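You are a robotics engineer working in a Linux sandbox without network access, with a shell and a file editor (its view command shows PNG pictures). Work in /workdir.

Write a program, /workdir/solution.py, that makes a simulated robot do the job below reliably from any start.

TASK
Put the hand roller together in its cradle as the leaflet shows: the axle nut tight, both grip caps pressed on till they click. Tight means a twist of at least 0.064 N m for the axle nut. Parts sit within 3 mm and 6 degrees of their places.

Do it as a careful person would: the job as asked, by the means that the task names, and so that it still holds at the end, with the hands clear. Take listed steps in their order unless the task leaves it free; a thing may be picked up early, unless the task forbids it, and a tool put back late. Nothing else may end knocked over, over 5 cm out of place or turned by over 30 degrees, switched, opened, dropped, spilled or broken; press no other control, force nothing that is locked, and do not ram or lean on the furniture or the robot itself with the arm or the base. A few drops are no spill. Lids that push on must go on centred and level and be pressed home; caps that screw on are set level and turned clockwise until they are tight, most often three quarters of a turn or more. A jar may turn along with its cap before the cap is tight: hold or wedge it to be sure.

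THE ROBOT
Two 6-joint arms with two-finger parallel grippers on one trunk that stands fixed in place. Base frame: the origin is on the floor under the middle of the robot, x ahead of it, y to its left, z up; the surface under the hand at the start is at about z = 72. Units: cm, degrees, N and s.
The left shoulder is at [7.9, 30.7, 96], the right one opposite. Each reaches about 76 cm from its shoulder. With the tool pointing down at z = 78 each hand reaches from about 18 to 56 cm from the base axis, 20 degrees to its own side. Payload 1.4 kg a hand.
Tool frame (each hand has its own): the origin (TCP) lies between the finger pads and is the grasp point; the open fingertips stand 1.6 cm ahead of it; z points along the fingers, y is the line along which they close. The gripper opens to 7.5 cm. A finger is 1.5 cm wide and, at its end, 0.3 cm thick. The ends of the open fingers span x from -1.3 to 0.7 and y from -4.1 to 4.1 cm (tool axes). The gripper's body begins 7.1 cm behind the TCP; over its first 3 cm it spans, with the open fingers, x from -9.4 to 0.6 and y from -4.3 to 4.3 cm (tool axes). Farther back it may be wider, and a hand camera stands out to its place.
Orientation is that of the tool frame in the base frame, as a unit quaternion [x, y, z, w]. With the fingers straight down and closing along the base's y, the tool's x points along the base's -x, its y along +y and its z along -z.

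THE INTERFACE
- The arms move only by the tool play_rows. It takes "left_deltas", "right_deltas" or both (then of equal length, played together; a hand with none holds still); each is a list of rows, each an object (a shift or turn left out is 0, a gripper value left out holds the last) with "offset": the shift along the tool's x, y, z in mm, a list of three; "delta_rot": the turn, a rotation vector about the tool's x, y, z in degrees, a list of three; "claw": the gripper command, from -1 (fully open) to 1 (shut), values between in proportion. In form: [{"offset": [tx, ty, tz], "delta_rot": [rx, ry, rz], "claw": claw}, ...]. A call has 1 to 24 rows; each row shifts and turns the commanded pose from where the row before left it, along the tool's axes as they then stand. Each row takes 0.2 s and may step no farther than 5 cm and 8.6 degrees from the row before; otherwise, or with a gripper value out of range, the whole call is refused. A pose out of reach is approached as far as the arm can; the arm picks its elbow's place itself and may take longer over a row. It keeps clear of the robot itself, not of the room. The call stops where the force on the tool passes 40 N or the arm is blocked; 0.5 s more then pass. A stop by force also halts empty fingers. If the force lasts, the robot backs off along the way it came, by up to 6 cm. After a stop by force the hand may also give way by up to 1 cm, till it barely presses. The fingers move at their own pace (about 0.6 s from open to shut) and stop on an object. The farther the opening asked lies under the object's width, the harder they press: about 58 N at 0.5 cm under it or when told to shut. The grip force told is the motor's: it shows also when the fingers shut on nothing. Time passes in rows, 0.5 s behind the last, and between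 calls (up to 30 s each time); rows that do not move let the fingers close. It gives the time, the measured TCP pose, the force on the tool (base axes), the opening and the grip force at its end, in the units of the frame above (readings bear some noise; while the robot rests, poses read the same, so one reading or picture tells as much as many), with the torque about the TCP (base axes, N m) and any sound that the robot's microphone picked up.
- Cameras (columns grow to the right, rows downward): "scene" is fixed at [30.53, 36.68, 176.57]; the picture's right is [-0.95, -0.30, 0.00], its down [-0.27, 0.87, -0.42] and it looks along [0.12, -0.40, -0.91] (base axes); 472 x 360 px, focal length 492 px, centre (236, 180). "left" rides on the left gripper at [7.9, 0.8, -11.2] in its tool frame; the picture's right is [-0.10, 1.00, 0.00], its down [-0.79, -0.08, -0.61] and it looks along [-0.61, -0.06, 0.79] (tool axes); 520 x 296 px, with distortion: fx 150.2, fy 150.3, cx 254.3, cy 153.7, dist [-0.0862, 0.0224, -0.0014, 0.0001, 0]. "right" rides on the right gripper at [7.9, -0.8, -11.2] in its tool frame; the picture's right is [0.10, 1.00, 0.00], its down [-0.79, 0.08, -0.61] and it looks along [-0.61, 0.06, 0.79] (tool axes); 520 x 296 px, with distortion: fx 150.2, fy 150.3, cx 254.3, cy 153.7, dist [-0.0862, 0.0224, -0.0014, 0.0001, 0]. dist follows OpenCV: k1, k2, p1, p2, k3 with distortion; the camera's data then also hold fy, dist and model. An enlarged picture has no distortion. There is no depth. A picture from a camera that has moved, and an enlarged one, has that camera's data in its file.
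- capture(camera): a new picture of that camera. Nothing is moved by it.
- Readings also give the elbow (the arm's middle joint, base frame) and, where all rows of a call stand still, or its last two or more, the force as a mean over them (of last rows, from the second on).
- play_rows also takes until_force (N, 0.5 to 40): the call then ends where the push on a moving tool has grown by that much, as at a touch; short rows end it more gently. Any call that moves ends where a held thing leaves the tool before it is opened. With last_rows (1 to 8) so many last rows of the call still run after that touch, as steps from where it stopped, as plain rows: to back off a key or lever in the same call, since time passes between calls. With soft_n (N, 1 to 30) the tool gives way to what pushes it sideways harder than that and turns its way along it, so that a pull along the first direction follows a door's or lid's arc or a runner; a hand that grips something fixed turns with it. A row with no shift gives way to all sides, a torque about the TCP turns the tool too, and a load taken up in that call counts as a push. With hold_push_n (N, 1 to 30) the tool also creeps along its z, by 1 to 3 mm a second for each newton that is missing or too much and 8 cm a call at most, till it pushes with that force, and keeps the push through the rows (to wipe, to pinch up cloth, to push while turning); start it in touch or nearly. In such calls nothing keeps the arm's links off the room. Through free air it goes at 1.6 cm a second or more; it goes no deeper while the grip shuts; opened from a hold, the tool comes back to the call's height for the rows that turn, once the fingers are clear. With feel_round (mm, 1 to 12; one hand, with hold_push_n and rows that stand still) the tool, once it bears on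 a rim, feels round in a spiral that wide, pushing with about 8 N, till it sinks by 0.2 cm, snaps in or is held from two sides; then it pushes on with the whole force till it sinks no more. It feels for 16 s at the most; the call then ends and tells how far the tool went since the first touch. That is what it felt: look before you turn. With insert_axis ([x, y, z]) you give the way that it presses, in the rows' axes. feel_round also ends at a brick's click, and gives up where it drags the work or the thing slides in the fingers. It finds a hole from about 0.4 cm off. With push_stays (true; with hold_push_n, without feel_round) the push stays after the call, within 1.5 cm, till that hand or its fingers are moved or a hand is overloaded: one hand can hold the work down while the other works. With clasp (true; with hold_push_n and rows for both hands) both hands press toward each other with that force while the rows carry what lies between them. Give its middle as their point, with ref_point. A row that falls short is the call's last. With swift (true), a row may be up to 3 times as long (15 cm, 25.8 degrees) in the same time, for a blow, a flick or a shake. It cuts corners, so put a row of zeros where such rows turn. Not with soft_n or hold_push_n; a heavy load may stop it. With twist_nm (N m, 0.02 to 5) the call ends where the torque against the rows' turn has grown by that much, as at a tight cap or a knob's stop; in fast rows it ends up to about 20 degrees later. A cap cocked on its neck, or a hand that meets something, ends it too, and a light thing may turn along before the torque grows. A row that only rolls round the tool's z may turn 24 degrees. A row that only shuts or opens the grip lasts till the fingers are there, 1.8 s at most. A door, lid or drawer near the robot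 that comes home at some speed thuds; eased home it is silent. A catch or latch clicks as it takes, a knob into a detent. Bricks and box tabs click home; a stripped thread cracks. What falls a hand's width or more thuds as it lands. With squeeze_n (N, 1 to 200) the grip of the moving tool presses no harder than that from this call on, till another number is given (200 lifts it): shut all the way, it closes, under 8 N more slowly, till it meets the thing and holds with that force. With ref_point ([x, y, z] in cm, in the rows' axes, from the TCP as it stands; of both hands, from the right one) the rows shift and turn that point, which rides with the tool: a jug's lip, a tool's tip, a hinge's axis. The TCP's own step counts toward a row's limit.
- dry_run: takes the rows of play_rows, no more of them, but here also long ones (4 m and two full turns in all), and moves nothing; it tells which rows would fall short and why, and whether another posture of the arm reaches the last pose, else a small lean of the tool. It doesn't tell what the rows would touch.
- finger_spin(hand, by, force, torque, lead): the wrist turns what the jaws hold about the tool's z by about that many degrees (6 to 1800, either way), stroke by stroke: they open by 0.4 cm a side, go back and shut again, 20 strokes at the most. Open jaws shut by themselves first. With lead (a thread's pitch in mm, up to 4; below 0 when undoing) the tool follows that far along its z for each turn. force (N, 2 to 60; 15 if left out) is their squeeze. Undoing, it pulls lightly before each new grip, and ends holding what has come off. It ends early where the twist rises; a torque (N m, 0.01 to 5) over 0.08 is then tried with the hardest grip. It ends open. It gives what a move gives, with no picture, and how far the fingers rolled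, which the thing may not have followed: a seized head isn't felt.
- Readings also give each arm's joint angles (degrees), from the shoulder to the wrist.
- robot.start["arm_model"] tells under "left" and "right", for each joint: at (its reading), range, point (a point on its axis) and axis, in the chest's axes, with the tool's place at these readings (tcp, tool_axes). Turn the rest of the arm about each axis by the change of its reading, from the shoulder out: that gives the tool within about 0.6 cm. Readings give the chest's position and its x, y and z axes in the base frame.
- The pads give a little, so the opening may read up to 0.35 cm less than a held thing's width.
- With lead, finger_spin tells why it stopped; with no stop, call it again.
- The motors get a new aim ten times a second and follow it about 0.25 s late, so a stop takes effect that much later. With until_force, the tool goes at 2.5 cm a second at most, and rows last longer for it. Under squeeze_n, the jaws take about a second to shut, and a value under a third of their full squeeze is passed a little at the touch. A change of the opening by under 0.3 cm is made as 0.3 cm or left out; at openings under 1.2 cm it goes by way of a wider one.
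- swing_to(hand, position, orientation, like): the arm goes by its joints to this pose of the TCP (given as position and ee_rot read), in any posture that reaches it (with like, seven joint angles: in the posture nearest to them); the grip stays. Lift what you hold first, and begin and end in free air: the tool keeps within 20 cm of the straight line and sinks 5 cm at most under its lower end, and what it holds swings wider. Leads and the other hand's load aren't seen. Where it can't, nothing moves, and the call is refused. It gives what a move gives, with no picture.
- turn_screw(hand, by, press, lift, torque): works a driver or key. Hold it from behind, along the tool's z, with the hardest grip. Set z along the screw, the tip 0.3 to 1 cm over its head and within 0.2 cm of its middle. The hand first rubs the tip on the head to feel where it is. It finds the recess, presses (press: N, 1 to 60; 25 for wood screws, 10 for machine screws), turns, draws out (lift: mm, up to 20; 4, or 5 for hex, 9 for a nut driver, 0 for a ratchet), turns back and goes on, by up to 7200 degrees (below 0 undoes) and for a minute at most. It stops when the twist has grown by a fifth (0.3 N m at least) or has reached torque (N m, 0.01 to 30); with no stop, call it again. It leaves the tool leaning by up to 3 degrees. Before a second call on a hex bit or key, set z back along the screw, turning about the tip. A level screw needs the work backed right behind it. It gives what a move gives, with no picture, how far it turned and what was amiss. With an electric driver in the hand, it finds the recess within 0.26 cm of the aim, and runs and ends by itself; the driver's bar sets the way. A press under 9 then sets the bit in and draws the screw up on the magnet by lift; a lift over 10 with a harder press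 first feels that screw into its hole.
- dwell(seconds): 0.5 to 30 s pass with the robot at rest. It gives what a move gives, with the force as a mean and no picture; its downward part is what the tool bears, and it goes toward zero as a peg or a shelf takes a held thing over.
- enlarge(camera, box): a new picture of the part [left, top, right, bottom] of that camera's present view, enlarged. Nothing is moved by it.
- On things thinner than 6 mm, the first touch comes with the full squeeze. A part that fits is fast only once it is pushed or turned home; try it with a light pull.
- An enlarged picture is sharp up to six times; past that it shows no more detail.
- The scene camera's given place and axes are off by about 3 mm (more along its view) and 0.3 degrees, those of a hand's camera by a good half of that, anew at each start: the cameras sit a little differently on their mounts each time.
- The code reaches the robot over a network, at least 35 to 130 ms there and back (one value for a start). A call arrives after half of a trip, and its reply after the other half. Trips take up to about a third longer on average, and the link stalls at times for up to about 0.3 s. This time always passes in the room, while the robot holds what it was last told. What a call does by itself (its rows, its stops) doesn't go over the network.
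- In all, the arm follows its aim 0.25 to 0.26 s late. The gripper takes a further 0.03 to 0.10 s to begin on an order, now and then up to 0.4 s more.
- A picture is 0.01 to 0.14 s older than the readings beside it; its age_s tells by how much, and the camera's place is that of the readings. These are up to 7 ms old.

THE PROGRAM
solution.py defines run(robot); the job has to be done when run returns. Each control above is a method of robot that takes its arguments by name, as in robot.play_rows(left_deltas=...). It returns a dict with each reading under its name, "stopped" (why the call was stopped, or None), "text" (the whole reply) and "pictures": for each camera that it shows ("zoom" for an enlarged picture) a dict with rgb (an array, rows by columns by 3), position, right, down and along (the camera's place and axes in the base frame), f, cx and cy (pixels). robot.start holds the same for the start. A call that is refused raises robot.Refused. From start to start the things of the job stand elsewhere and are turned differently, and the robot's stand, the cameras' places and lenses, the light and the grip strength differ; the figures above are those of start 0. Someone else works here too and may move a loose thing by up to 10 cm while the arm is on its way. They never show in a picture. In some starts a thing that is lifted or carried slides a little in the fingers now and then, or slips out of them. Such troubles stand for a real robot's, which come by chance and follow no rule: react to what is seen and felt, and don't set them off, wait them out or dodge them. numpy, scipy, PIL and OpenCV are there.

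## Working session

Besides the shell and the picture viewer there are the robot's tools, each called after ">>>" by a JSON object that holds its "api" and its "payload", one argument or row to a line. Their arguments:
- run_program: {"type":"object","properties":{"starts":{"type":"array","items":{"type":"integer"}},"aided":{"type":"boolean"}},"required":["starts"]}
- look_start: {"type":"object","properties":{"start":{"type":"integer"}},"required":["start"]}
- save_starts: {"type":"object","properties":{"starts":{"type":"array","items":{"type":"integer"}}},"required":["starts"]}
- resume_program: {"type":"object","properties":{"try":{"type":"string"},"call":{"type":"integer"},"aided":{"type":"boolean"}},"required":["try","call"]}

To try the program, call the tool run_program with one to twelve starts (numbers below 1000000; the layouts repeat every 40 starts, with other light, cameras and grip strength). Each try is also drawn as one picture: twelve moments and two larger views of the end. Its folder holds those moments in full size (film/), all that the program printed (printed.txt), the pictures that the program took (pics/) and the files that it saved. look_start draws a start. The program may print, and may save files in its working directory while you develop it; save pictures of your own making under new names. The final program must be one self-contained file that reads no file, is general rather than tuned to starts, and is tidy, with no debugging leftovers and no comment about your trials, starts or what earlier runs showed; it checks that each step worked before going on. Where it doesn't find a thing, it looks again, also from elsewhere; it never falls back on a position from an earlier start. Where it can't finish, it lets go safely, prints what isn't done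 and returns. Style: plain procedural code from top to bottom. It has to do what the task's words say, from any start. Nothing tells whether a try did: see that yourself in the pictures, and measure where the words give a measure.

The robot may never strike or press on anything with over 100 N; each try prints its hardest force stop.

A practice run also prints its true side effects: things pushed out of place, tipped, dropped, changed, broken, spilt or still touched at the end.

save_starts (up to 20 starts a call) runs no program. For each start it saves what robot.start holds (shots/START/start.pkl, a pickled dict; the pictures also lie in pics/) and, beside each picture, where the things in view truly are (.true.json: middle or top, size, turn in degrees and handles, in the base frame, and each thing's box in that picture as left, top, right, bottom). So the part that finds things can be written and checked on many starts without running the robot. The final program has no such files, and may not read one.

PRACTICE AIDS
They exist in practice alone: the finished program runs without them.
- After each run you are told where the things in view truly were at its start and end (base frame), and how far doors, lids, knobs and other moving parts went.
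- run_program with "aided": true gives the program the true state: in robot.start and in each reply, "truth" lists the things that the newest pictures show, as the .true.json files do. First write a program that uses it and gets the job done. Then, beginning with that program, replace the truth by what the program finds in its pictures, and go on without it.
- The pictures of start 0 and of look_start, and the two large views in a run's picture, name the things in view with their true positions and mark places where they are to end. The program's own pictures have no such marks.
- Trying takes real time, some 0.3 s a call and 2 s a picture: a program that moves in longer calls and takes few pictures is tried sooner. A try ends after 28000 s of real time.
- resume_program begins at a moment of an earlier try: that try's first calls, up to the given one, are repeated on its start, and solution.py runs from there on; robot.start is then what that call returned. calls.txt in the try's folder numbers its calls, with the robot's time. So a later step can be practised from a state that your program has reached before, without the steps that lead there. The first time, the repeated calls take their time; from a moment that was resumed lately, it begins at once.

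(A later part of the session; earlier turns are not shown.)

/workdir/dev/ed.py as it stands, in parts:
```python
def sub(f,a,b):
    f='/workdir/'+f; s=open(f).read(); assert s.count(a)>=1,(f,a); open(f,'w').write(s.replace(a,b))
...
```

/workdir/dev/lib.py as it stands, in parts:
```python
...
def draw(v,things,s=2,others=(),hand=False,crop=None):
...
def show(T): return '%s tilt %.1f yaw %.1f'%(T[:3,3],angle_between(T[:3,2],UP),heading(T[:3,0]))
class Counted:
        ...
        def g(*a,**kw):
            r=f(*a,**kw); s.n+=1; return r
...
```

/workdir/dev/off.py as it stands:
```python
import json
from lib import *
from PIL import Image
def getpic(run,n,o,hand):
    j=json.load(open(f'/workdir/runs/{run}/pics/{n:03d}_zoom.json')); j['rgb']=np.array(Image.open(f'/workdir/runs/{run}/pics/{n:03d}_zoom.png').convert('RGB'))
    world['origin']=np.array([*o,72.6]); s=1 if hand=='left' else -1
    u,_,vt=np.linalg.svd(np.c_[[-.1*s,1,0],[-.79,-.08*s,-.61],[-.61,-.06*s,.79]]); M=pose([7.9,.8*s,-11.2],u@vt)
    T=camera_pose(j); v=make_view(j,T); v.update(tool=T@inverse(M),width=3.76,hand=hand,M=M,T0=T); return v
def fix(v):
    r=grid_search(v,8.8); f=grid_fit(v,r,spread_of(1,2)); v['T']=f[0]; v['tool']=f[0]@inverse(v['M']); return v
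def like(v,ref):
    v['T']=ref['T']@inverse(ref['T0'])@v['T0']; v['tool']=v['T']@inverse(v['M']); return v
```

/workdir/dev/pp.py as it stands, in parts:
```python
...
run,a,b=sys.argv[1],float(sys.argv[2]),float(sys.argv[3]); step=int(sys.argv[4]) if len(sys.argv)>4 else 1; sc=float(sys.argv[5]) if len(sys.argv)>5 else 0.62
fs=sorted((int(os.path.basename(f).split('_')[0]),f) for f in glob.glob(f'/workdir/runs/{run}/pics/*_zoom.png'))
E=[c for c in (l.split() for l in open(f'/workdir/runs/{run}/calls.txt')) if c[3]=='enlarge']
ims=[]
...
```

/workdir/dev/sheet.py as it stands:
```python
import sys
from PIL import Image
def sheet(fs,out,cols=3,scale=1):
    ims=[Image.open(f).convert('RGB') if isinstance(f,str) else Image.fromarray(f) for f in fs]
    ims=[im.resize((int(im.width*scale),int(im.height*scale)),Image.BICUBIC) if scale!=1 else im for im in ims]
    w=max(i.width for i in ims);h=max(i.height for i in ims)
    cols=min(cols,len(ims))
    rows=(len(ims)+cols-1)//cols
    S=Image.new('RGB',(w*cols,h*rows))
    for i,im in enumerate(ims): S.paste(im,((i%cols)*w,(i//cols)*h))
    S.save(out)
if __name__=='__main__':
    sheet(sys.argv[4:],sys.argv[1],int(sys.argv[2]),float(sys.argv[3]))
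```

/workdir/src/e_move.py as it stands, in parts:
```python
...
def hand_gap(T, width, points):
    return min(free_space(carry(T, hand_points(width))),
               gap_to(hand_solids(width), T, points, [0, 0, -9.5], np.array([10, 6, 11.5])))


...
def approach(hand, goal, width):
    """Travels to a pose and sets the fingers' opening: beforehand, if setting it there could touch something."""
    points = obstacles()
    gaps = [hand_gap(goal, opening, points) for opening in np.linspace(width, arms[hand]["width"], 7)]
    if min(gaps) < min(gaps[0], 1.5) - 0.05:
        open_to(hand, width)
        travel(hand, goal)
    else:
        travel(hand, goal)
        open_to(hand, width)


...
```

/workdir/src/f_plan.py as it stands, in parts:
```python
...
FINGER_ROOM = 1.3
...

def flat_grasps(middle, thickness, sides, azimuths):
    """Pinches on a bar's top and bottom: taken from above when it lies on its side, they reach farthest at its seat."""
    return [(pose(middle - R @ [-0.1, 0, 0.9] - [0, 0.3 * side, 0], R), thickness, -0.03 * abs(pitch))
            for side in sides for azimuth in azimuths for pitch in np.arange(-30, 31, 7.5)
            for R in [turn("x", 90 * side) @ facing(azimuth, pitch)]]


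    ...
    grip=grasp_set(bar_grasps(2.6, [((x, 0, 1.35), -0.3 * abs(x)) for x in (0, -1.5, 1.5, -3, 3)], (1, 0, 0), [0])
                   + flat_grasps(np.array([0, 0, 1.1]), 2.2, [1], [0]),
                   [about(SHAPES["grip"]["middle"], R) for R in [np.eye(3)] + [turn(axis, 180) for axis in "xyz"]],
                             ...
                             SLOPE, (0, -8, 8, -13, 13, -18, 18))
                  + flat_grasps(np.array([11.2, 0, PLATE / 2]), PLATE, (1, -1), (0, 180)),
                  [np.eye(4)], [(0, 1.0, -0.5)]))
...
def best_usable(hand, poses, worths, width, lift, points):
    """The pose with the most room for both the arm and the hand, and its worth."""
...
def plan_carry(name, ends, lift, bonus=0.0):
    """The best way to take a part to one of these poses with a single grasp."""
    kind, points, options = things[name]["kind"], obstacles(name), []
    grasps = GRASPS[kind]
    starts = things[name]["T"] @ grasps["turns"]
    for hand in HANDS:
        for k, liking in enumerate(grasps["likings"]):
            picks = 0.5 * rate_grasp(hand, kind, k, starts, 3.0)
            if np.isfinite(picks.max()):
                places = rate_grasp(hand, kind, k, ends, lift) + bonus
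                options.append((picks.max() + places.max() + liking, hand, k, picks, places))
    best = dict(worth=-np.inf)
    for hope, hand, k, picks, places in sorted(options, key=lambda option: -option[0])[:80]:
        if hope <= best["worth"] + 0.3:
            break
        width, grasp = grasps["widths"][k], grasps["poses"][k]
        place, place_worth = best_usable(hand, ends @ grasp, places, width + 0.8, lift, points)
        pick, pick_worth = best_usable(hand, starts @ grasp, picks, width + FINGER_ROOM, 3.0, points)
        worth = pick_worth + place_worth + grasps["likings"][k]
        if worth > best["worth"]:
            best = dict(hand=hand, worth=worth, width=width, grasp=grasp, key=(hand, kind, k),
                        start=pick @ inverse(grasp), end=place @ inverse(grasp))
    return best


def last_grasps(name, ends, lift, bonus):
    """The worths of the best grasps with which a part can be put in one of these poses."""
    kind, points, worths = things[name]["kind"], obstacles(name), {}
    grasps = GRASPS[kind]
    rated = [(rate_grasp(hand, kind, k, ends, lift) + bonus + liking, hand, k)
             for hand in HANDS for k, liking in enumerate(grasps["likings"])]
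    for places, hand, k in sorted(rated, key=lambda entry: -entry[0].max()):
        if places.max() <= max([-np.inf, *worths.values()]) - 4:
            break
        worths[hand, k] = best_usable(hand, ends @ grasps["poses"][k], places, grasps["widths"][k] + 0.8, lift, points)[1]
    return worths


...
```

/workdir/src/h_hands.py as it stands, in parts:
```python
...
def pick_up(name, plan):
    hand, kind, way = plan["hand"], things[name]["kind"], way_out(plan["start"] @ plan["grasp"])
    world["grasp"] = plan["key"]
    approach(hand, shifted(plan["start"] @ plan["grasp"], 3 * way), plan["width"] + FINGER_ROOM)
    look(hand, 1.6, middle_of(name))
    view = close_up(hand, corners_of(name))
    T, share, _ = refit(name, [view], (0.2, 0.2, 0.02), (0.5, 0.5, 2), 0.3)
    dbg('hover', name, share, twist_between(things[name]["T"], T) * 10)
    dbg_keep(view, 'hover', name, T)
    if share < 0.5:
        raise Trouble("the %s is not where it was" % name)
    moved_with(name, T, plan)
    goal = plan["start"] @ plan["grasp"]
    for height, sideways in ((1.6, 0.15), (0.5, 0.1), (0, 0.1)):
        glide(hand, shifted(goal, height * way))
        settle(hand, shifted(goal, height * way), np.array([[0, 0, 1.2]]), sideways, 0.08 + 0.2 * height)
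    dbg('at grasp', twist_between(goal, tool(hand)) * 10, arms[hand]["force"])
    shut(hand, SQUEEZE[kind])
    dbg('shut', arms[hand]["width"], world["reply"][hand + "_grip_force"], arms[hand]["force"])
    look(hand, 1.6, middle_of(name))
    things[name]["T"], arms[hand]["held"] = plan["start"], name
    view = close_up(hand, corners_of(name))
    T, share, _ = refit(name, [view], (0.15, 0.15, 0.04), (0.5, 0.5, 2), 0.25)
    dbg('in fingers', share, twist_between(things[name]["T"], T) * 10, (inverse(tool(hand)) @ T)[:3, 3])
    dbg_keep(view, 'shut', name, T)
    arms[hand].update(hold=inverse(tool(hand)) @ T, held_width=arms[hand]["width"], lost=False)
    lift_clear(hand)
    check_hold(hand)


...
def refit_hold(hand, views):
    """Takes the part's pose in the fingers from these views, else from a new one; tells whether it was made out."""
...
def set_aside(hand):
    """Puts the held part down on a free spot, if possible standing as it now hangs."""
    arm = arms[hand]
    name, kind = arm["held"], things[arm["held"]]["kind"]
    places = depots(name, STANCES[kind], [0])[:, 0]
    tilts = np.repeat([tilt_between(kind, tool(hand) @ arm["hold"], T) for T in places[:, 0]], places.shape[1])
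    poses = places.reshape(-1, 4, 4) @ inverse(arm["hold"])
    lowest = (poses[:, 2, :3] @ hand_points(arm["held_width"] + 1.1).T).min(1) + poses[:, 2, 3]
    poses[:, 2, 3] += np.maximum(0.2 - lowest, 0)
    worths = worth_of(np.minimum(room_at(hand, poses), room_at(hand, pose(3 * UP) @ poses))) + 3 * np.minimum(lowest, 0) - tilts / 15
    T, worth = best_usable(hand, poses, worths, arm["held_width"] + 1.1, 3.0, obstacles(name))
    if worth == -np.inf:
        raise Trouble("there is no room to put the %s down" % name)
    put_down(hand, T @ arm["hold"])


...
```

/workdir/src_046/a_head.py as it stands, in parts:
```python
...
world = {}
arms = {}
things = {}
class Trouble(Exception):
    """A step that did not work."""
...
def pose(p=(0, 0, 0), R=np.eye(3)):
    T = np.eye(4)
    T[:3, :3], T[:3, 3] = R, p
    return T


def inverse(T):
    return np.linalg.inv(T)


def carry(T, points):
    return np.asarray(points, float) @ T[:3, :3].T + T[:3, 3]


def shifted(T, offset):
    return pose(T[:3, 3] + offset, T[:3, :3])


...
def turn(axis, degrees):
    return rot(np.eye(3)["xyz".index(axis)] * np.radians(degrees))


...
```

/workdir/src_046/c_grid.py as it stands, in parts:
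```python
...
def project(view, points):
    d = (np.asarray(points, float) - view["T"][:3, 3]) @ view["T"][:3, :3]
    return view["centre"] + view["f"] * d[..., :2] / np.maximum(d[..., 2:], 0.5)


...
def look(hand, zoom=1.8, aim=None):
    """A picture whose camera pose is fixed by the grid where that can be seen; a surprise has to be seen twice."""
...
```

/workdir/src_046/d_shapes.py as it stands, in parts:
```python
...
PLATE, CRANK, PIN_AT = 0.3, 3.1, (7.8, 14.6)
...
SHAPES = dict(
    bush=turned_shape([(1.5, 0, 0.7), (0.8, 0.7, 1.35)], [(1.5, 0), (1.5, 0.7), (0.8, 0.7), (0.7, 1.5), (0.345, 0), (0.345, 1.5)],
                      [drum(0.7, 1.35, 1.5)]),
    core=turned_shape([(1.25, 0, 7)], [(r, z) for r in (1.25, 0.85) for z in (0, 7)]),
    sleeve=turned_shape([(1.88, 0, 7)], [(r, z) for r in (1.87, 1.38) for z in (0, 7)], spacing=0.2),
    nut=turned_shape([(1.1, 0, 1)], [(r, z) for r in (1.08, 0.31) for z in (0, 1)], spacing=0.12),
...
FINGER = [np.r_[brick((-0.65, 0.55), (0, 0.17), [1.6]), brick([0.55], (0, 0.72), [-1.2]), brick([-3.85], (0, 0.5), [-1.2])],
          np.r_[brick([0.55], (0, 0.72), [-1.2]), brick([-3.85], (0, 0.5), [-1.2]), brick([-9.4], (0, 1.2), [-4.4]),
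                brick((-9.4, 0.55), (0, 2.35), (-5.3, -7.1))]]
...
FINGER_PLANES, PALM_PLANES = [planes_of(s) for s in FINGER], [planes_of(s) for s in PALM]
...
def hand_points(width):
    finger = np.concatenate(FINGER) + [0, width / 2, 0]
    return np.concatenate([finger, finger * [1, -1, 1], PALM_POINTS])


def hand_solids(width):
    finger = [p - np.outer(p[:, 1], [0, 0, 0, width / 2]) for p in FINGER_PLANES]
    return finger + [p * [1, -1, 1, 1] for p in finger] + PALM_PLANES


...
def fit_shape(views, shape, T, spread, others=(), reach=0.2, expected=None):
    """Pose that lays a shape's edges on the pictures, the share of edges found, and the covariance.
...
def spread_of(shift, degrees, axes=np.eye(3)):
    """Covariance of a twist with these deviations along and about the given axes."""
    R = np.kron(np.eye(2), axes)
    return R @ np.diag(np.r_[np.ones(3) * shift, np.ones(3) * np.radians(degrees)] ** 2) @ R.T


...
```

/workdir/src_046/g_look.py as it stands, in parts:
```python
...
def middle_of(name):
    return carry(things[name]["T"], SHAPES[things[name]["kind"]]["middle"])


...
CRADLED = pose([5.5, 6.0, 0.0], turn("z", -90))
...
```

View /workdir/pics/a.png

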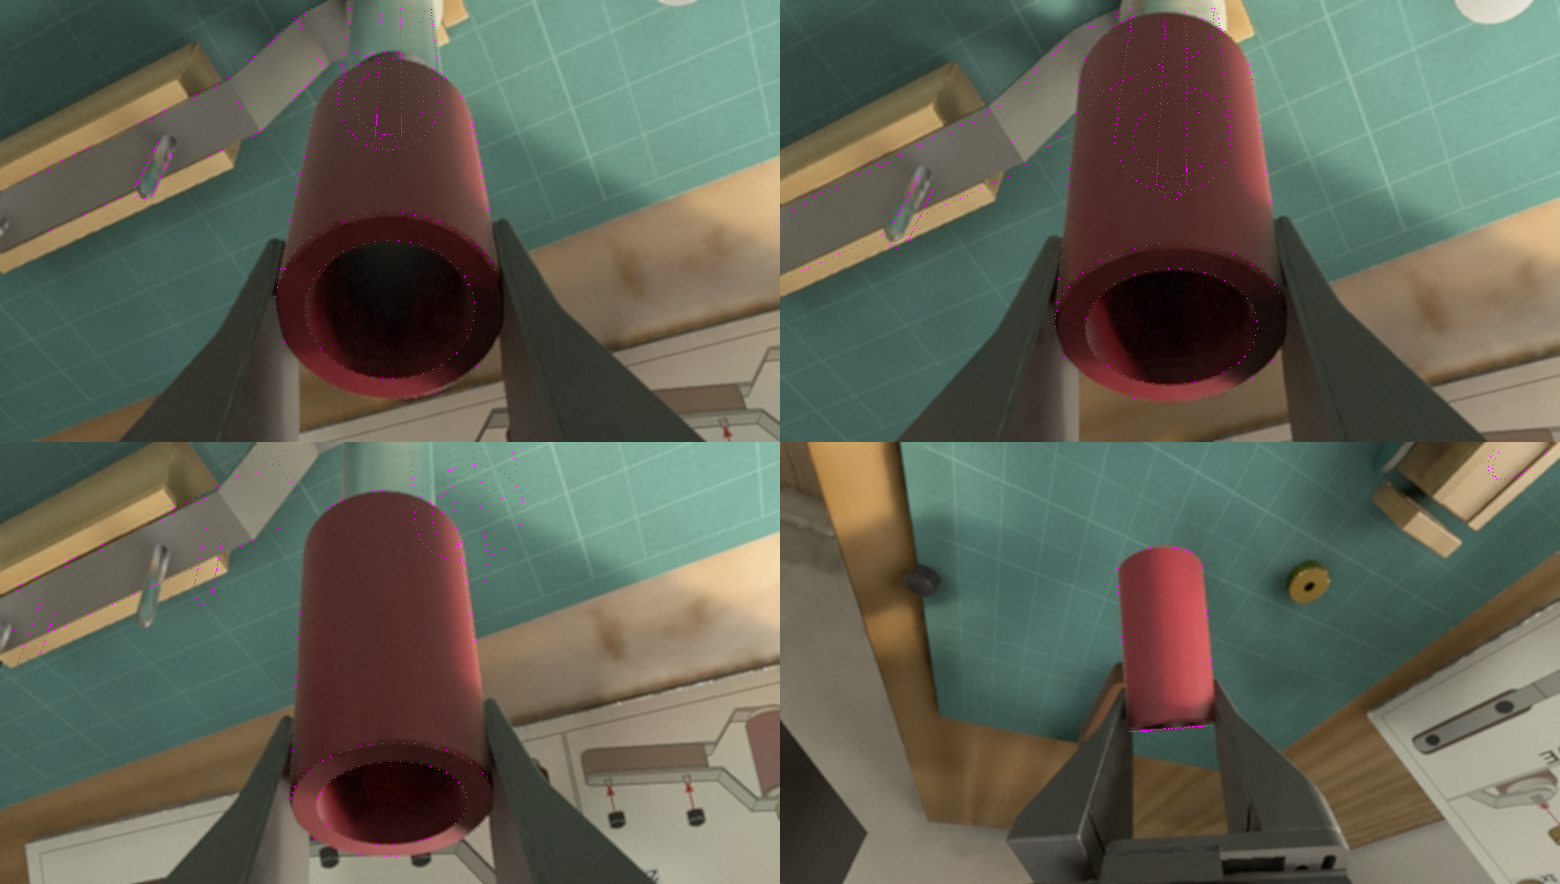

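```bash
cd /workdir/dev; python3 - <<'E'
from off import *
R='047_start21'; g=lambda n:getpic(R,n,(37.5,8),'left')
ims=[]
for n in (359,385,400):
    v=fix(g(n))
    if v['tool'][1,3]<5: v['T']=shifted(v['T'],[0,2,0]); v['tool']=v['T']@inverse(v['M'])
    print(v['tool'][:3,3])
    c=project(v,carry(CRADLED,[0,0,3])).astype(int)
    im=cv2.resize(v['rgb'],None,fx=5,fy=5,interpolation=cv2.INTER_CUBIC); a=draw(v,[('bush',CRADLED@pose([0,0,.3])),('core',CRADLED@pose([0,0,1]))],5)
    x,y=c*5; ims+=[np.r_[im[max(y-220,0):y+220,x-250:x+250],a[max(y-220,0):y+220,x-250:x+250]]]
sheet(ims,'/workdir/pics/a.png',3)
E
```

```text
[ 5.54  5.98 14.96]
[ 5.15  5.99 15.21]
[ 5.04  6.1  15.12]
```

View /workdir/pics/a.png

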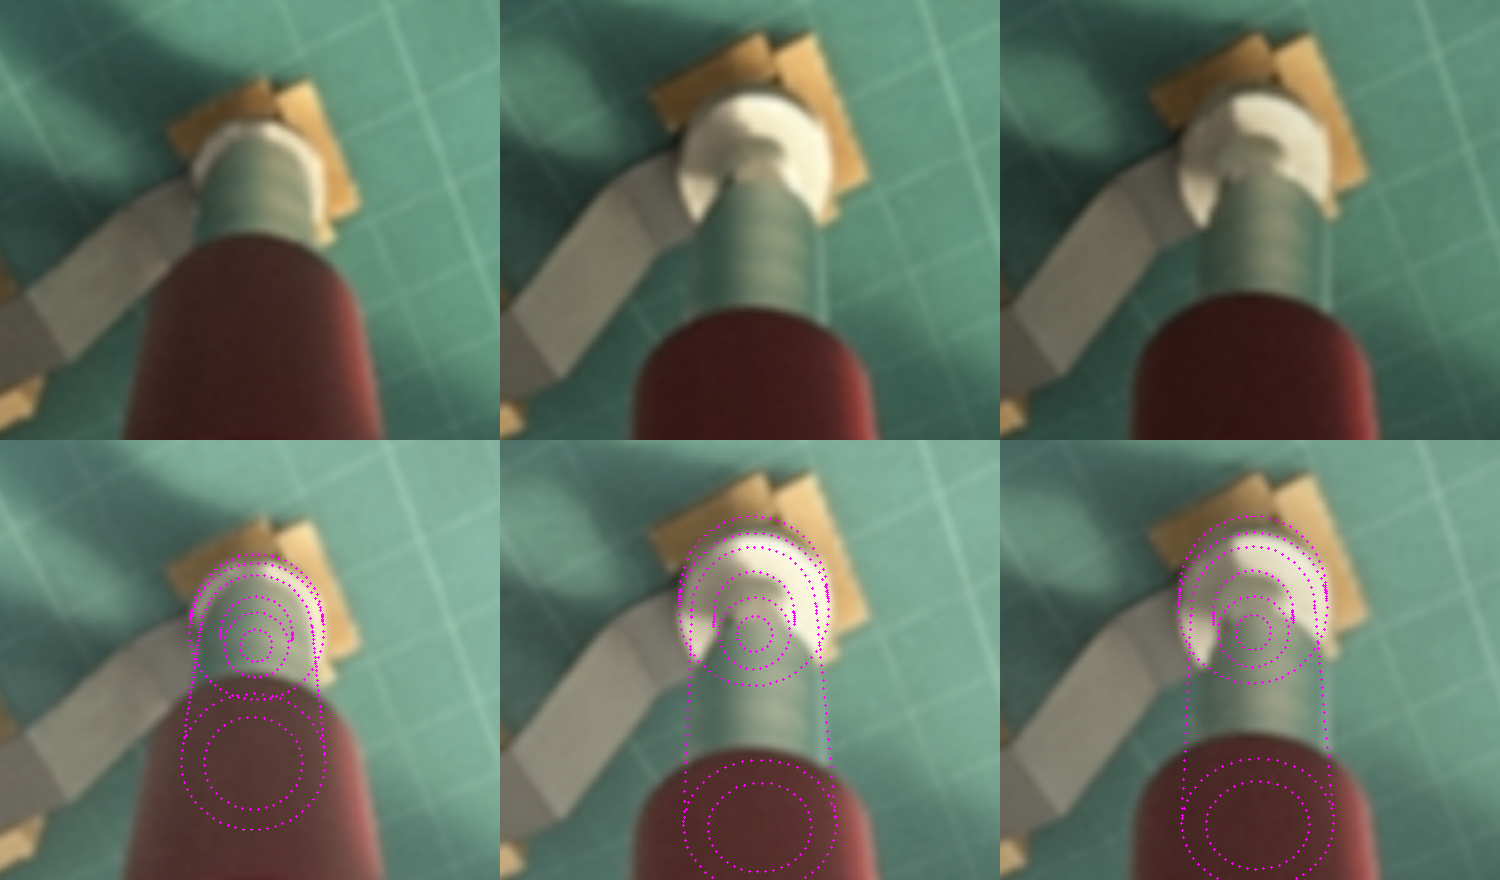

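```bash
cd /workdir/dev; python3 - <<'E'
from off import *
import lib
R='047_start21'; g=lambda n:getpic(R,n,(37.5,8),'left')
def view(ref,n):
    a=fix(g(ref))
    if a['tool'][1,3]<5: a['T']=shifted(a['T'],[0,2,0])
    return like(g(n),a)
things.update(frame=dict(kind='frame',T=CRADLED),core=dict(kind='core',T=CRADLED@pose([0,0,1])),sleeve=dict(kind='sleeve',T=np.eye(4)))
world['reply']={}
v=view(334,340); t=v['tool']
H=pose([-0.05,0,-0.2])@pose([0,0,7],turn('y',180))
T,s,_=fit_shape([v],SHAPES['sleeve'],t@H,spread_of(0.2,(1,4,1),t[:3,:3]),(),0.3)
arms['left']=dict(held='sleeve',hold=inverse(t)@T,watcher=None,width=3.76)
ims=[]
for ref,n in ((359,369),(400,404)):
    v=view(ref,n); lib.tool=lambda h:v['tool']; lib.close_up=lambda h,p:v
    print(lib.refit_hold('left',()),show(things['sleeve']['T']))
    ims.append(draw(v,[('sleeve',things['sleeve']['T'])],1.5))
sheet(ims,'/workdir/pics/a.png',2)
E
```

```text
    0 hold 7 0.33 [ 1.55  0.34 -1.45] [-1.07  3.02 -0.04] 3.76
False [5.81 5.82 6.92] tilt 1.5 yaw -20.3
    0 hold 7 0.29 [0.03 0.08 0.18] [-0.34  2.85 -0.03] 3.76
False [7.21 5.2  8.6 ] tilt 18.0 yaw -19.9
```

View /workdir/pics/a.png

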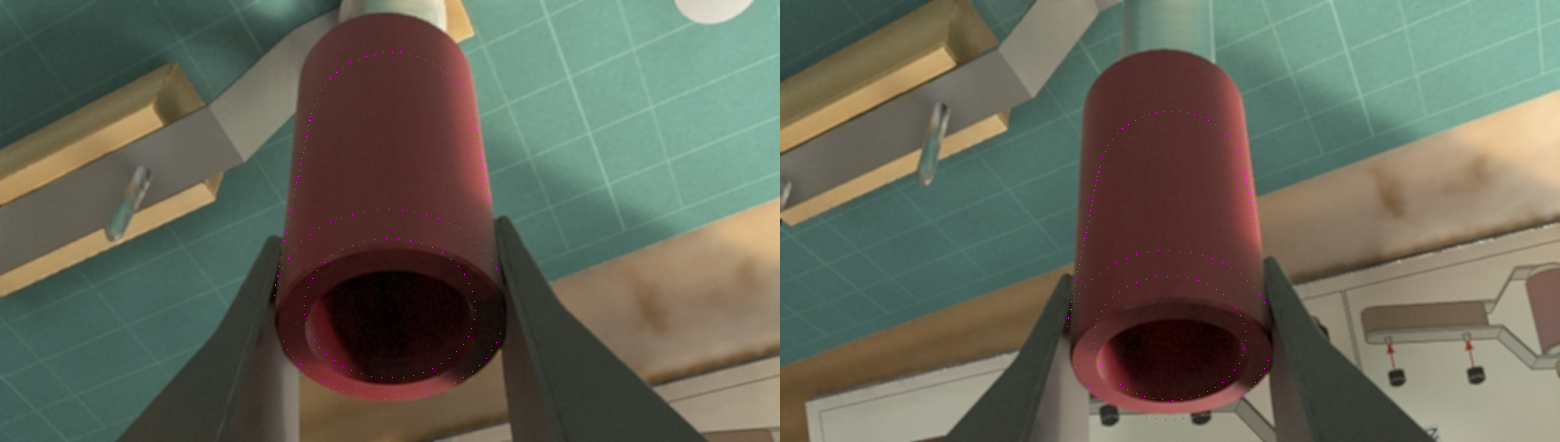

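```bash
cd /workdir/dev; cat > mish.py <<'E'
import sys,glob,os,cv2,numpy as np
from PIL import Image
from sheet import sheet
ims=[]
for run in sys.argv[1:]:
    fs=sorted((int(os.path.basename(f).split('_')[0]),f) for f in glob.glob(f'/workdir/runs/{run}/pics/*_zoom.png'))
    C=[l.split() for l in open(f'/workdir/runs/{run}/calls.txt')]
    E=[c for c in C if c[3]=='enlarge']
    for i,c in enumerate(C[:-8]):
        if c[3]=='dwell' and C[i+1][3]!='enlarge':
            k=max(j for j,e in enumerate(E) if int(e[0])<int(c[0])); print(run,c,[x[3][0] for x in C[i-5:i]],fs[k][0])
            for j in (k-3,k-2,k-1,k):
                im=np.array(Image.open(fs[j][1]).convert('RGB')); sc=400/im.shape[1]; im=cv2.resize(im,None,fx=sc,fy=sc,interpolation=cv2.INTER_AREA); im=(255*(im/255.)**0.8).astype(np.uint8)
                cv2.putText(im,'%s p%d %ss'%(run[9:],fs[j][0],E[j][1]),(3,14),0,0.5,(255,255,0),1); ims.append(im[:228])
sheet(ims,'/workdir/pics/a.png',4)
E
python3 mish.py 047_start24 047_start26 047_start27 047_start29
```

```text
047_start24 ['705', '744.4', 's', 'dwell'] ['p', 'p', 'p', 'e', 'e'] 753
047_start24 ['1183', '1464.6', 's', 'dwell'] ['e', 'e', 'p', 'p', 'e'] 1244
047_start26 ['146', '198.1', 's', 'dwell'] ['p', 'e', 'p', 'e', 'e'] 169
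047_start26 ['717', '823.9', 's', 'dwell'] ['e', 'd', 'e', 'p', 'p'] 764
047_start27 ['439', '438.6', 's', 'dwell'] ['p', 'p', 'p', 'p', 'e'] 477
047_start27 ['519', '510.5', 's', 'dwell'] ['p', 'p', 'p', 'p', 'e'] 560
047_start29 ['785', '765.9', 's', 'dwell'] ['e', 'e', 'p', 'p', 'e'] 833
047_start29 ['855', '849.1', 's', 'dwell'] ['e', 'e', 'p', 'e', 'e'] 905
047_start29 ['899', '900.5', 's', 'dwell'] ['e', 'e', 'p', 'p', 'e'] 950
```

View /workdir/pics/a.png

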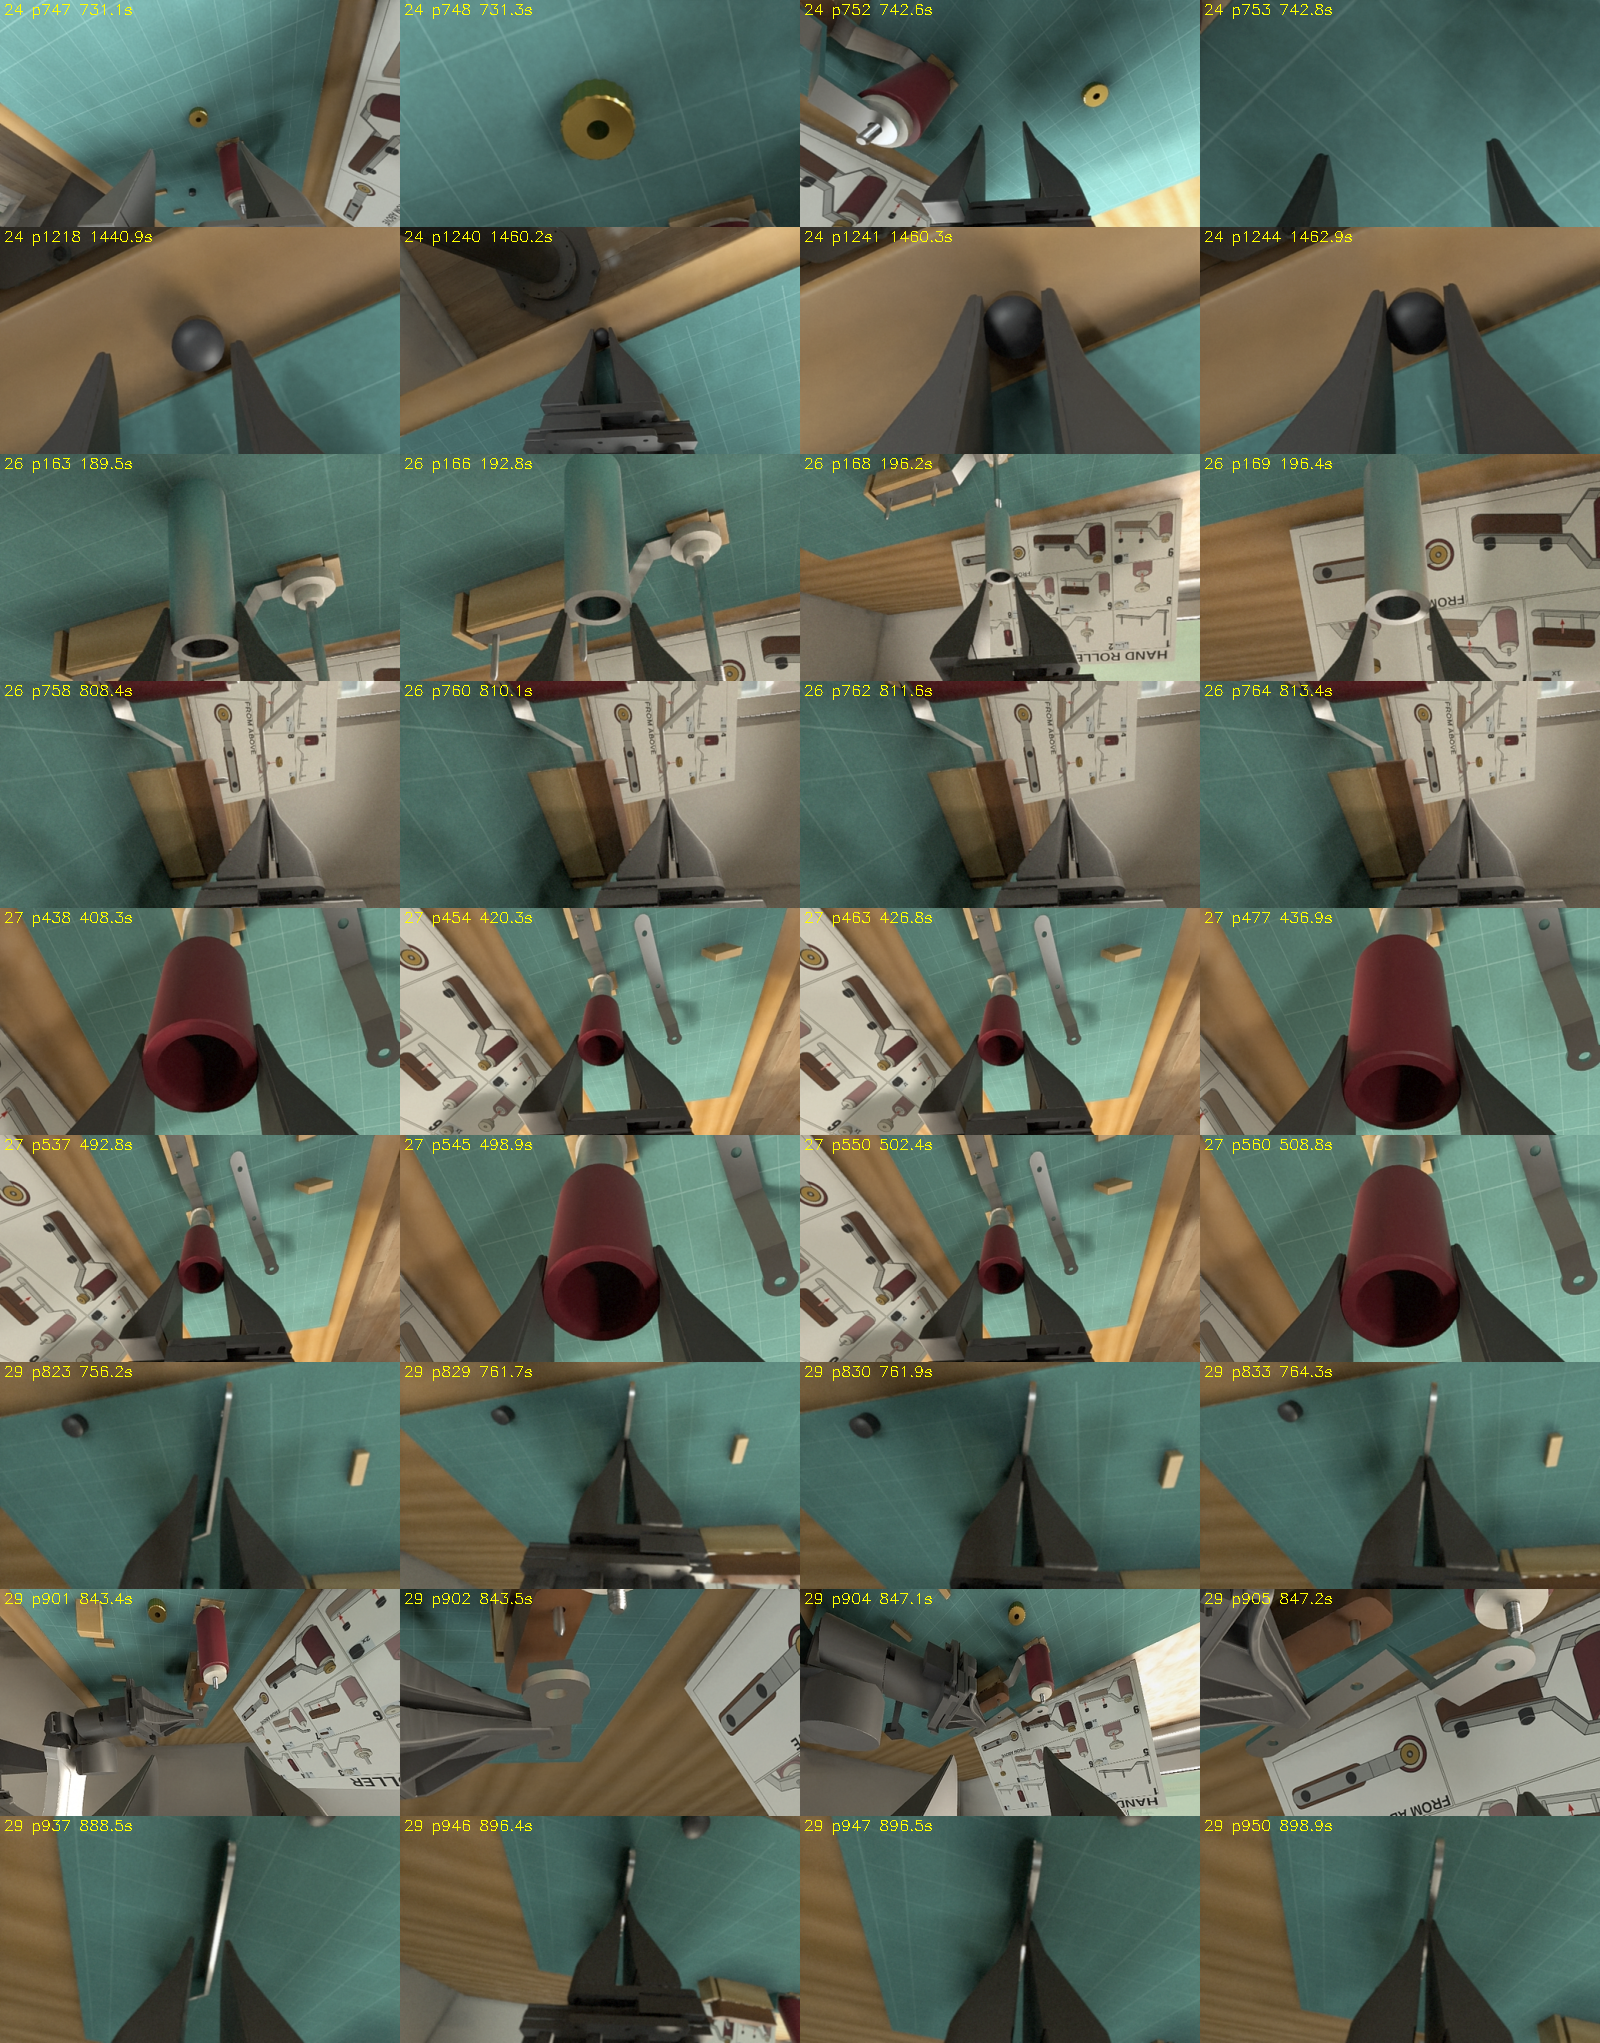

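```bash
cd /workdir; cat > /tmp/e2.py <<'E'
import sys; sys.path.insert(0,'/workdir/dev')
from ed import *
# swept fingers
sub('src/d_shapes.py','''    finger = np.concatenate(FINGER) + [0, width / 2, 0]''','''    finger = np.concatenate(FINGER) + [0, np.max(width) / 2, 0]''')
sub('src/d_shapes.py','''def hand_solids(width):
    finger = [p - np.outer(p[:, 1], [0, 0, 0, width / 2]) for p in FINGER_PLANES]''','''def hand_solids(width):
    """The hand at an opening, or all that its fingers sweep between two openings."""
    finger = [p - np.outer(np.outer(p[:, 1], width).max(1), [0, 0, 0, 0.5]) for p in FINGER_PLANES]''')
sub('src/e_move.py','''    gaps = [hand_gap(goal, opening, points) for opening in np.linspace(width, arms[hand]["width"], 7)]
    if min(gaps) < min(gaps[0], 1.5) - 0.05:''','''    if hand_gap(goal, (width, arms[hand]["width"]), points) < min(hand_gap(goal, width, points), 1.5) - 0.05:''')
sub('src/f_plan.py','places, width + 0.8, lift, points)','places, (width, width + 0.8), lift, points)')
sub('src/f_plan.py','picks, width + FINGER_ROOM, 3.0, points)','picks, (width, width + FINGER_ROOM), 3.0, points)')
sub('src/f_plan.py','''        worths[hand, k] = best_usable(hand, ends @ grasps["poses"][k], places, grasps["widths"][k] + 0.8, lift, points)[1]''',
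'''        worths[hand, k] = best_usable(hand, ends @ grasps["poses"][k], places, grasps["widths"][k] + [0, 0.8], lift, points)[1]''')
sub('src/f_plan.py','''def flat_grasps(middle, thickness, sides, azimuths):''','''def flat_grasps(thickness, places, sides, azimuths):''')
sub('src/f_plan.py','''    return [(pose(middle - R @ [-0.1, 0, 0.9] - [0, 0.3 * side, 0], R), thickness, -0.03 * abs(pitch))
            for side in sides for azimuth''','''    return [(pose([x, -0.3 * side, thickness / 2] - R @ [-0.1, 0, 0.9], R), thickness, liking - 0.03 * abs(pitch))
            for x, liking in places for side in sides for azimuth''')
sub('src/f_plan.py','flat_grasps(np.array([0, 0, 1.1]), 2.2, [1], [0])','flat_grasps(2.2, [(0, 0), (-3, -2), (3, -2)], [1], [0])')
sub('src/f_plan.py','flat_grasps(np.array([11.2, 0, PLATE / 2]), PLATE, (1, -1), (0, 180))','flat_grasps(PLATE, [(11.2, 0), (9.2, -1.5), (7, -2), (13.2, -2.5), (15.2, -3)], (1, -1), (0, 180))')
sub('src/h_hands.py','''    T, worth = best_usable(hand, poses, worths, arm["held_width"] + 1.1, 3.0''','''    T, worth = best_usable(hand, poses, worths, (arm["held_width"], arm["held_width"] + 1.1), 3.0''')
# pick up
sub('src/h_hands.py','''    look(hand, 1.6, middle_of(name))
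    things[name]["T"], arms[hand]["held"] = plan["start"], name''','''    if not -0.6 < arms[hand]["width"] - plan["width"] < 0.25:
        raise Trouble("the fingers have not shut on the %s alone" % name)
    look(hand, 1.6, middle_of(name))
    things[name]["T"], arms[hand]["held"] = plan["start"], name''')
E
python3 /tmp/e2.py; grep -n "def last_grasps" -B3 src/f_plan.py | head; sed -n 1,165p src/h_hands.py | grep -n "" | sed -n 36,100p; cat runs/0{39,45,46}*/printed.txt | awk '/ PLAN /{k=$3; if(k=="lower"||k=="upper"||k=="near"||k=="far")k=$4} / shut /{print k,$3}' | sort | awk '{a[$1]=a[$1]" "$2} END{for(k in a)print k,a[k]}' | cut -c1-420; cat runs/0{39,45,46}*/printed.txt | awk '$2=="frame"{print $3}' | sort -n | head -20 | tr '\n' ' '; ls dev
```

```text
129-    return best
130-
131-
132:def last_grasps(name, ends, lift, bonus):
36:    if not -0.6 < arms[hand]["width"] - plan["width"] < 0.25:
37:        raise Trouble("the fingers have not shut on the %s alone" % name)
38:    look(hand, 1.6, middle_of(name))
39:    things[name]["T"], arms[hand]["held"] = plan["start"], name
40:    view = close_up(hand, corners_of(name))
41:    T, share, _ = refit(name, [view], (0.15, 0.15, 0.04), (0.5, 0.5, 2), 0.25)
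42:    dbg('in fingers', share, twist_between(things[name]["T"], T) * 10, (inverse(tool(hand)) @ T)[:3, 3])
43:    dbg_keep(view, 'shut', name, T)
44:    arms[hand].update(hold=inverse(tool(hand)) @ T, held_width=arms[hand]["width"], lost=False)
45:    lift_clear(hand)
46:    check_hold(hand)
47:
48:
49:def lift_clear(hand):
50:    """Raises the held part off the mat, or off the axle or the pins."""
51:    arm = arms[hand]
52:    kind, T = things[arm["held"]]["kind"], tool(hand) @ arm["hold"]
53:    frame = obstacles(*[name for name in things if name != "frame"])
54:    rise(hand, max([3] + [z + 1.5 for z in range(11) if part_gap(kind, shifted(T, z * UP), frame) < 0]))
55:
56:
57:def still_held(hand):
58:    arm = arms[hand]
59:    return arm["held"] and not arm["lost"] and arm["width"] > arm["held_width"] - 0.6
60:
61:
62:def check_hold(hand, from_two_sides=False):
63:    """Looks whether the part is still in the fingers, and follows it if it has slid."""
64:    name = arms[hand]["held"]
65:    if not still_held(hand):
66:        raise Trouble("the %s has slipped out of the fingers" % name)
67:    for count in range(3 if from_two_sides or arms[hand]["watcher"] else 1):
68:        if refit_hold(hand, post_watcher(hand) if from_two_sides or count else ()):
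69:            return
70:    raise Trouble("the %s has shifted too far in the fingers" % name)
71:
72:
73:def refit_hold(hand, views):
74:    """Takes the part's pose in the fingers from these views, else from a new one; tells whether it was made out."""
75:    arm = arms[hand]
76:    name = arm["held"]
77:    now, was, fits = tool(hand), tool(hand) @ arm["hold"], []
78:    things[name]["T"] = was
79:    if views:
80:        shifts, turns = 0.2, (1, 3, 1)
81:    elif arm["watcher"]:
82:        shifts, turns = (0.2, 0.01, 0.2), (0.1, 3, 0.1)
83:    else:
84:        shifts, turns = (0.1, 0.03, 0.1), (0.5, 3, 0.5)
85:    views = views or [close_up(arm["watcher"] or hand, corners_of(name))]
86:    if arm["watcher"]:
87:        things["hand"]["T"] = now
88:    for slide, swing in [(0, 0), (0.2, 0), (0.4, 0), (0.1, 6), (0.1, -6), (0.3, 12), (0.3, -12)]:
89:        things[name]["T"] = twisted(was, np.r_[-slide * UP, np.radians(swing) * now[:3, 1]], carry(now, [0, 0, 1]))
90:        fits.append(refit(name, views, shifts, turns, 0.25, now[:3, :3]))
91:        if fits[-1][1] > 0.72:
92:            break
93:    T, share, _ = max(fits, key=lambda fit: fit[1] + 0.12 * (fit is fits[0]))
94:    change = twist_between(was, T, carry(was, SHAPES[things[name]["kind"]]["middle"]))
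95:    dbg('hold', len(fits), share, change[:3] @ now[:3, :3] * 10, np.degrees(change[3:] @ now[:3, :3]), arm["width"])
96:    for view in views: dbg_keep(view, 'hold', name, T)
97:    if share > 0.4 and (np.linalg.norm(change[:3]) > 0.03 or np.linalg.norm(change[3:]) > 0.015):
98:        arm["hold"] = inverse(now) @ T
99:    things[name]["T"] = now @ arm["hold"]
100:    return share > 0.4
core  2.38 2.38 2.38 2.38 2.39 2.40 2.40 2.40 2.42 2.42 2.42 2.42 2.43 2.43 2.45
cap  1.29 1.29 1.29 1.30 1.30 1.30 1.30 1.30 1.30 1.30 1.31 1.31 1.31 1.32 1.32 1.32 1.32 1.32 1.32 1.32 1.32 1.32 1.32 1.32 1.32 1.32 1.33 1.33 1.33 1.33 1.33 1.33 1.33 1.33 1.33 1.33 1.33 1.33 1.34 1.34 1.34 1.34 1.35 1.35 1.35 1.35 1.35 1.36 1.36 1.36 1.36 1.37
nut  0.00 1.97 1.98 1.98 1.98 1.98 1.99 1.99 1.99 2.00 2.08 2.10 2.10 2.10 2.10 2.12 2.12 2.12
bush  2.75 2.75 2.75 2.75 2.75 2.76 2.76 2.76 2.76 2.76 2.76 2.76 2.76 2.76 2.76 2.76 2.77 2.78 2.82 2.84 2.84 2.86 2.87 2.87 2.88 2.88 2.89 2.90 2.90 2.90
arm  0.24 0.24 0.24 0.24 0.25 0.26 0.26 0.26 0.28 1.69 1.70 1.70 1.71 1.71 1.71 1.71 1.71 1.71 1.72 1.72 1.72 1.73 1.74 1.74 1.74
sleeve  3.53 3.53 3.54 3.54 3.54 3.55 3.56 3.56 3.56 3.57 3.60 3.60 3.60 3.61 3.62 3.62 3.64
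grip  2.51 2.52 2.52 2.52 2.52 2.52 2.52 2.52 2.52 2.52 2.52 2.53 2.53 2.55 2.55 2.55
0.05 0.07 0.08 0.08 0.38 0.39 0.42 0.45 0.49 0.50 0.52 0.54 0.54 0.56 0.57 0.57 0.58 0.62 0.63 0.63 __pycache__
base.py
brief.py
build.py
ed.py
fit_006_start0.pkl
fit_006_start1.pkl
found10.pkl
found11.pkl
found13.pkl
found14.pkl
found17.pkl
found2.pkl
found4.pkl
found6.pkl
found8.pkl
found9.pkl
grid.py
kin.py
kin0.py
lib.py
lint.py
log.sh
main1.py
main2.py
mish.py
nuts.py
off.py
ortho9.npy
path.py
plot.py
pp.py
presses.py
sheet.py
sim.py
t1.py
t10.py
t11.py
t2.py
t3.py
t4.py
t5.py
t6.py
t7.py
t8.py
t9.py
t_bias.py
t_block.py
t_det.py
t_far.py
t_grid.py
t_model.py
t_plan.py
t_slope.py
t_w.py
truth.py
view.py
```

```bash
cd /workdir; grep -l " frame 0.0" runs/0{39,45,46}*/printed.txt; grep -h -B3 -A3 " frame 0.[03]" runs/0{39,45,46}*/printed.txt | cut -c1-150 | head -60; cat dev/t_plan.py; sed -n '/^def feed/,/^def slide_home/p' src/h_hands.py
```

```text
runs/039_start12/printed.txt
  816 hold 1 0.73 [ 0.13  0.02 -0.25] [ 0.05  0.06 -0.04] 1.97
  816    low 0.41 lag 0.00 [-0.83  0.41] [ 0.3 -0.8  0.9] 1.97
  818 NOTE 760 heard: thud
  830 frame 0.08 [ 5.62  5.82 -0.01] tilt 0.6 yaw -90.4
  830 seated nut [0.06 0.05 0.07 0.06 0.03 0.03 0.04 0.07 0.11 0.  ] [-0.18  0.17  1.69]
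Trying again: the nut is not tight
  830 CHECKPOINT nut 776
  838 frame 0.08 [5.65 5.85 0.01] tilt 0.3 yaw -90.6
  838 seated nut [0.08 0.06 0.08 0.05 0.03 0.04 0.05 0.07 0.08 0.  ] [-0.12  0.12  1.62]
  885 search nut 0.45 [  8.58 -23.84   1.17] tilt 92.7 yaw 164.0
  885 search near cap 0.95 [ -0.1  -29.73  -0.02] tilt 0.9 yaw 5.6
--
  991 search far cap 0.90 [-17.36 -20.8   -0.69] tilt 0.2 yaw -1.3
Trying again: the nut is nowhere to be seen
  991 CHECKPOINT nut 867
 1010 frame 0.07 [ 5.7   5.91 -0.03] tilt 0.4 yaw -90.7
 1010 seated nut [0.07 0.08 0.11 0.1  0.09 0.1  0.11 0.09 0.1  0.  ] [ 0.03 -0.08  0.48]
 1051 search nut 0.38 [  9.85 -22.93   0.93] tilt 86.0 yaw -9.6
 1051 search near cap 0.96 [ -0.11 -29.75  -0.03] tilt 0.3 yaw 6.0
--
 1153 search far cap 0.89 [-17.35 -20.79  -0.71] tilt 0.3 yaw 0.0
Trying again: the nut is nowhere to be seen
 1153 CHECKPOINT nut 956
 1169 frame 0.05 [ 5.73  5.82 -0.03] tilt 0.7 yaw -90.7
 1169 seated nut [0.06 0.07 0.07 0.05 0.04 0.02 0.05 0.08 0.07 0.  ] [-0.04 -0.15  1.44]
 1215 search nut 0.44 [  8.95 -23.67   1.03] tilt 88.1 yaw 161.7
 1215 search near cap 0.97 [ -0.11 -29.74  -0.02] tilt 0.4 yaw 10.0
--
 1484 UNFIXED
 1489 UNFIXED
 1490 UNFIXED
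 1492 frame 0.39 [5.46 6.09 0.  ] tilt 0.3 yaw -89.5
 1492 seated near cap [0.5  0.5  0.47 0.26 0.34 0.32 0.28 0.26 0.14 0.  ] [0.07 0.06 0.13]
 1492 PRESS near cap left [ 0.61 -0.35 -0.71] 24
 1511    low 2.43 lag 0.00 [-1.1  -2.13] [-16.    8.1  -0.5] 0.00
--
 1731 frame 0.57 [5.38 5.99 0.1 ] tilt 0.8 yaw -88.5
 1731 seated far cap [0.48 0.51 0.52 0.3  0.27 0.25 0.22 0.11 0.26 0.  ] [-0.14  0.02  0.27]
 1737 UNFIXED
 1739 frame 0.38 [5.29 5.97 0.13] tilt 0.8 yaw -87.1
 1739 seated far cap [0.42 0.25 0.17 0.16 0.21 0.2  0.19 0.17 0.2  0.  ] [-0.19  0.14  0.04]
Trying again: the far cap is not down on its seat
 1739 CHECKPOINT far cap 1492
from lib import *
import pickle
def short(T): return 'z%s y%s p%s'%(T[:3,2],T[:3,1],T[:3,3])
def load_state(run,n):
    w,a,t=pickle.load(open('/workdir/runs/%s/state_%d.pkl'%(run,n),'rb'))
    world.clear(); things.clear(); world.update(w); arms.update(a); things.update(t); world['reply']={}
def chain_plan(n,hops=5):
    st=STEPS[n]
    for hop in range(hops):
        t=time.time()
        try: p,last=plan_way(n,shifted(seat_of(n),st['stop']*UP),st['gates'][0][0]+1.6-st['stop'])
        except Trouble as e: print(' ',n,'NONE %.1fs'%(time.time()-t)); return False
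        print(' ',n,'%.1fs'%(time.time()-t),p['hand'],'%.1f'%p['worth'],p['key'][2],show(p['end']),'' if last else 'RELAY',flush=True)
        if last: return True
        things[n]['T']=come_to_rest(things[n]['kind'],p['end'])
if __name__=='__main__':
    run,n,clean=sys.argv[1],int(sys.argv[2]),int(sys.argv[3])
    load_state(run,n)
    print({k:show(t['T']) for k,t in things.items()})
    if clean:
        for k in ('lower bush','core','sleeve','upper bush'): things[k]=dict(kind=STEPS[k]['kind'],T=things['frame']['T']@STEPS[k]['seat'])
    chain_plan('arm')
def feed(hand, seat, holes, gate):
    """Takes the held part through a gate: lines up over it, and backs off to try beside it where it catches."""
    arm, places, caught, drifts, astray = arms[hand], carry(seat, holes), [], [np.zeros(2)], 0
    entry, passed, window = gate
    while len(caught) < 14 and astray < 3:
        swing = (0, 0, 0.012, -0.012)[len(caught) % 4] * (len(holes) > 1)
        aim = next_try(caught, window, unit((places.mean(0) - (tool(hand) @ arm["mount"])[:3, 3])[:2])) - np.mean(drifts, 0)
        goal = twisted(seat, np.r_[aim, 0, 0, 0, swing], places.mean(0)) @ inverse(arm["hold"])
        points = carry(arm["hold"], holes)
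        track = lower(hand, goal, points, entry + 0.5, 0.6)
        if track[-1, 2] < entry + 0.56:
            astray += not line_up(hand, shifted(goal, (entry + 0.3) * UP), points, max(window / 2, 0.05))
            track = lower(hand, goal, points, passed, 0.2, window + 0.17)
        check_hold(hand)
        miss = carry(tool(hand) @ arm["hold"], holes) - places
        if miss[:, 2].max() < passed + 0.2 and np.linalg.norm(miss.mean(0)[:2]) < window + 0.3:
            return
        drifts.append(track[np.argmax(track[:, 2] < max(entry + 0.03, track[-1, 2] + 0.1)), :2].clip(-0.15, 0.15))
        caught.append(aim + drifts[-1])
        dbg('caught at', caught[-1], aim, track[-1], miss.ravel())
        glide(hand, shifted(tool(hand), 1.1 * UP))
        if arm["watcher"]:
            check_hold(hand)
    raise Trouble("the %s does not go on" % arm["held"])


def slide_home(hand, seat, ledge):
```

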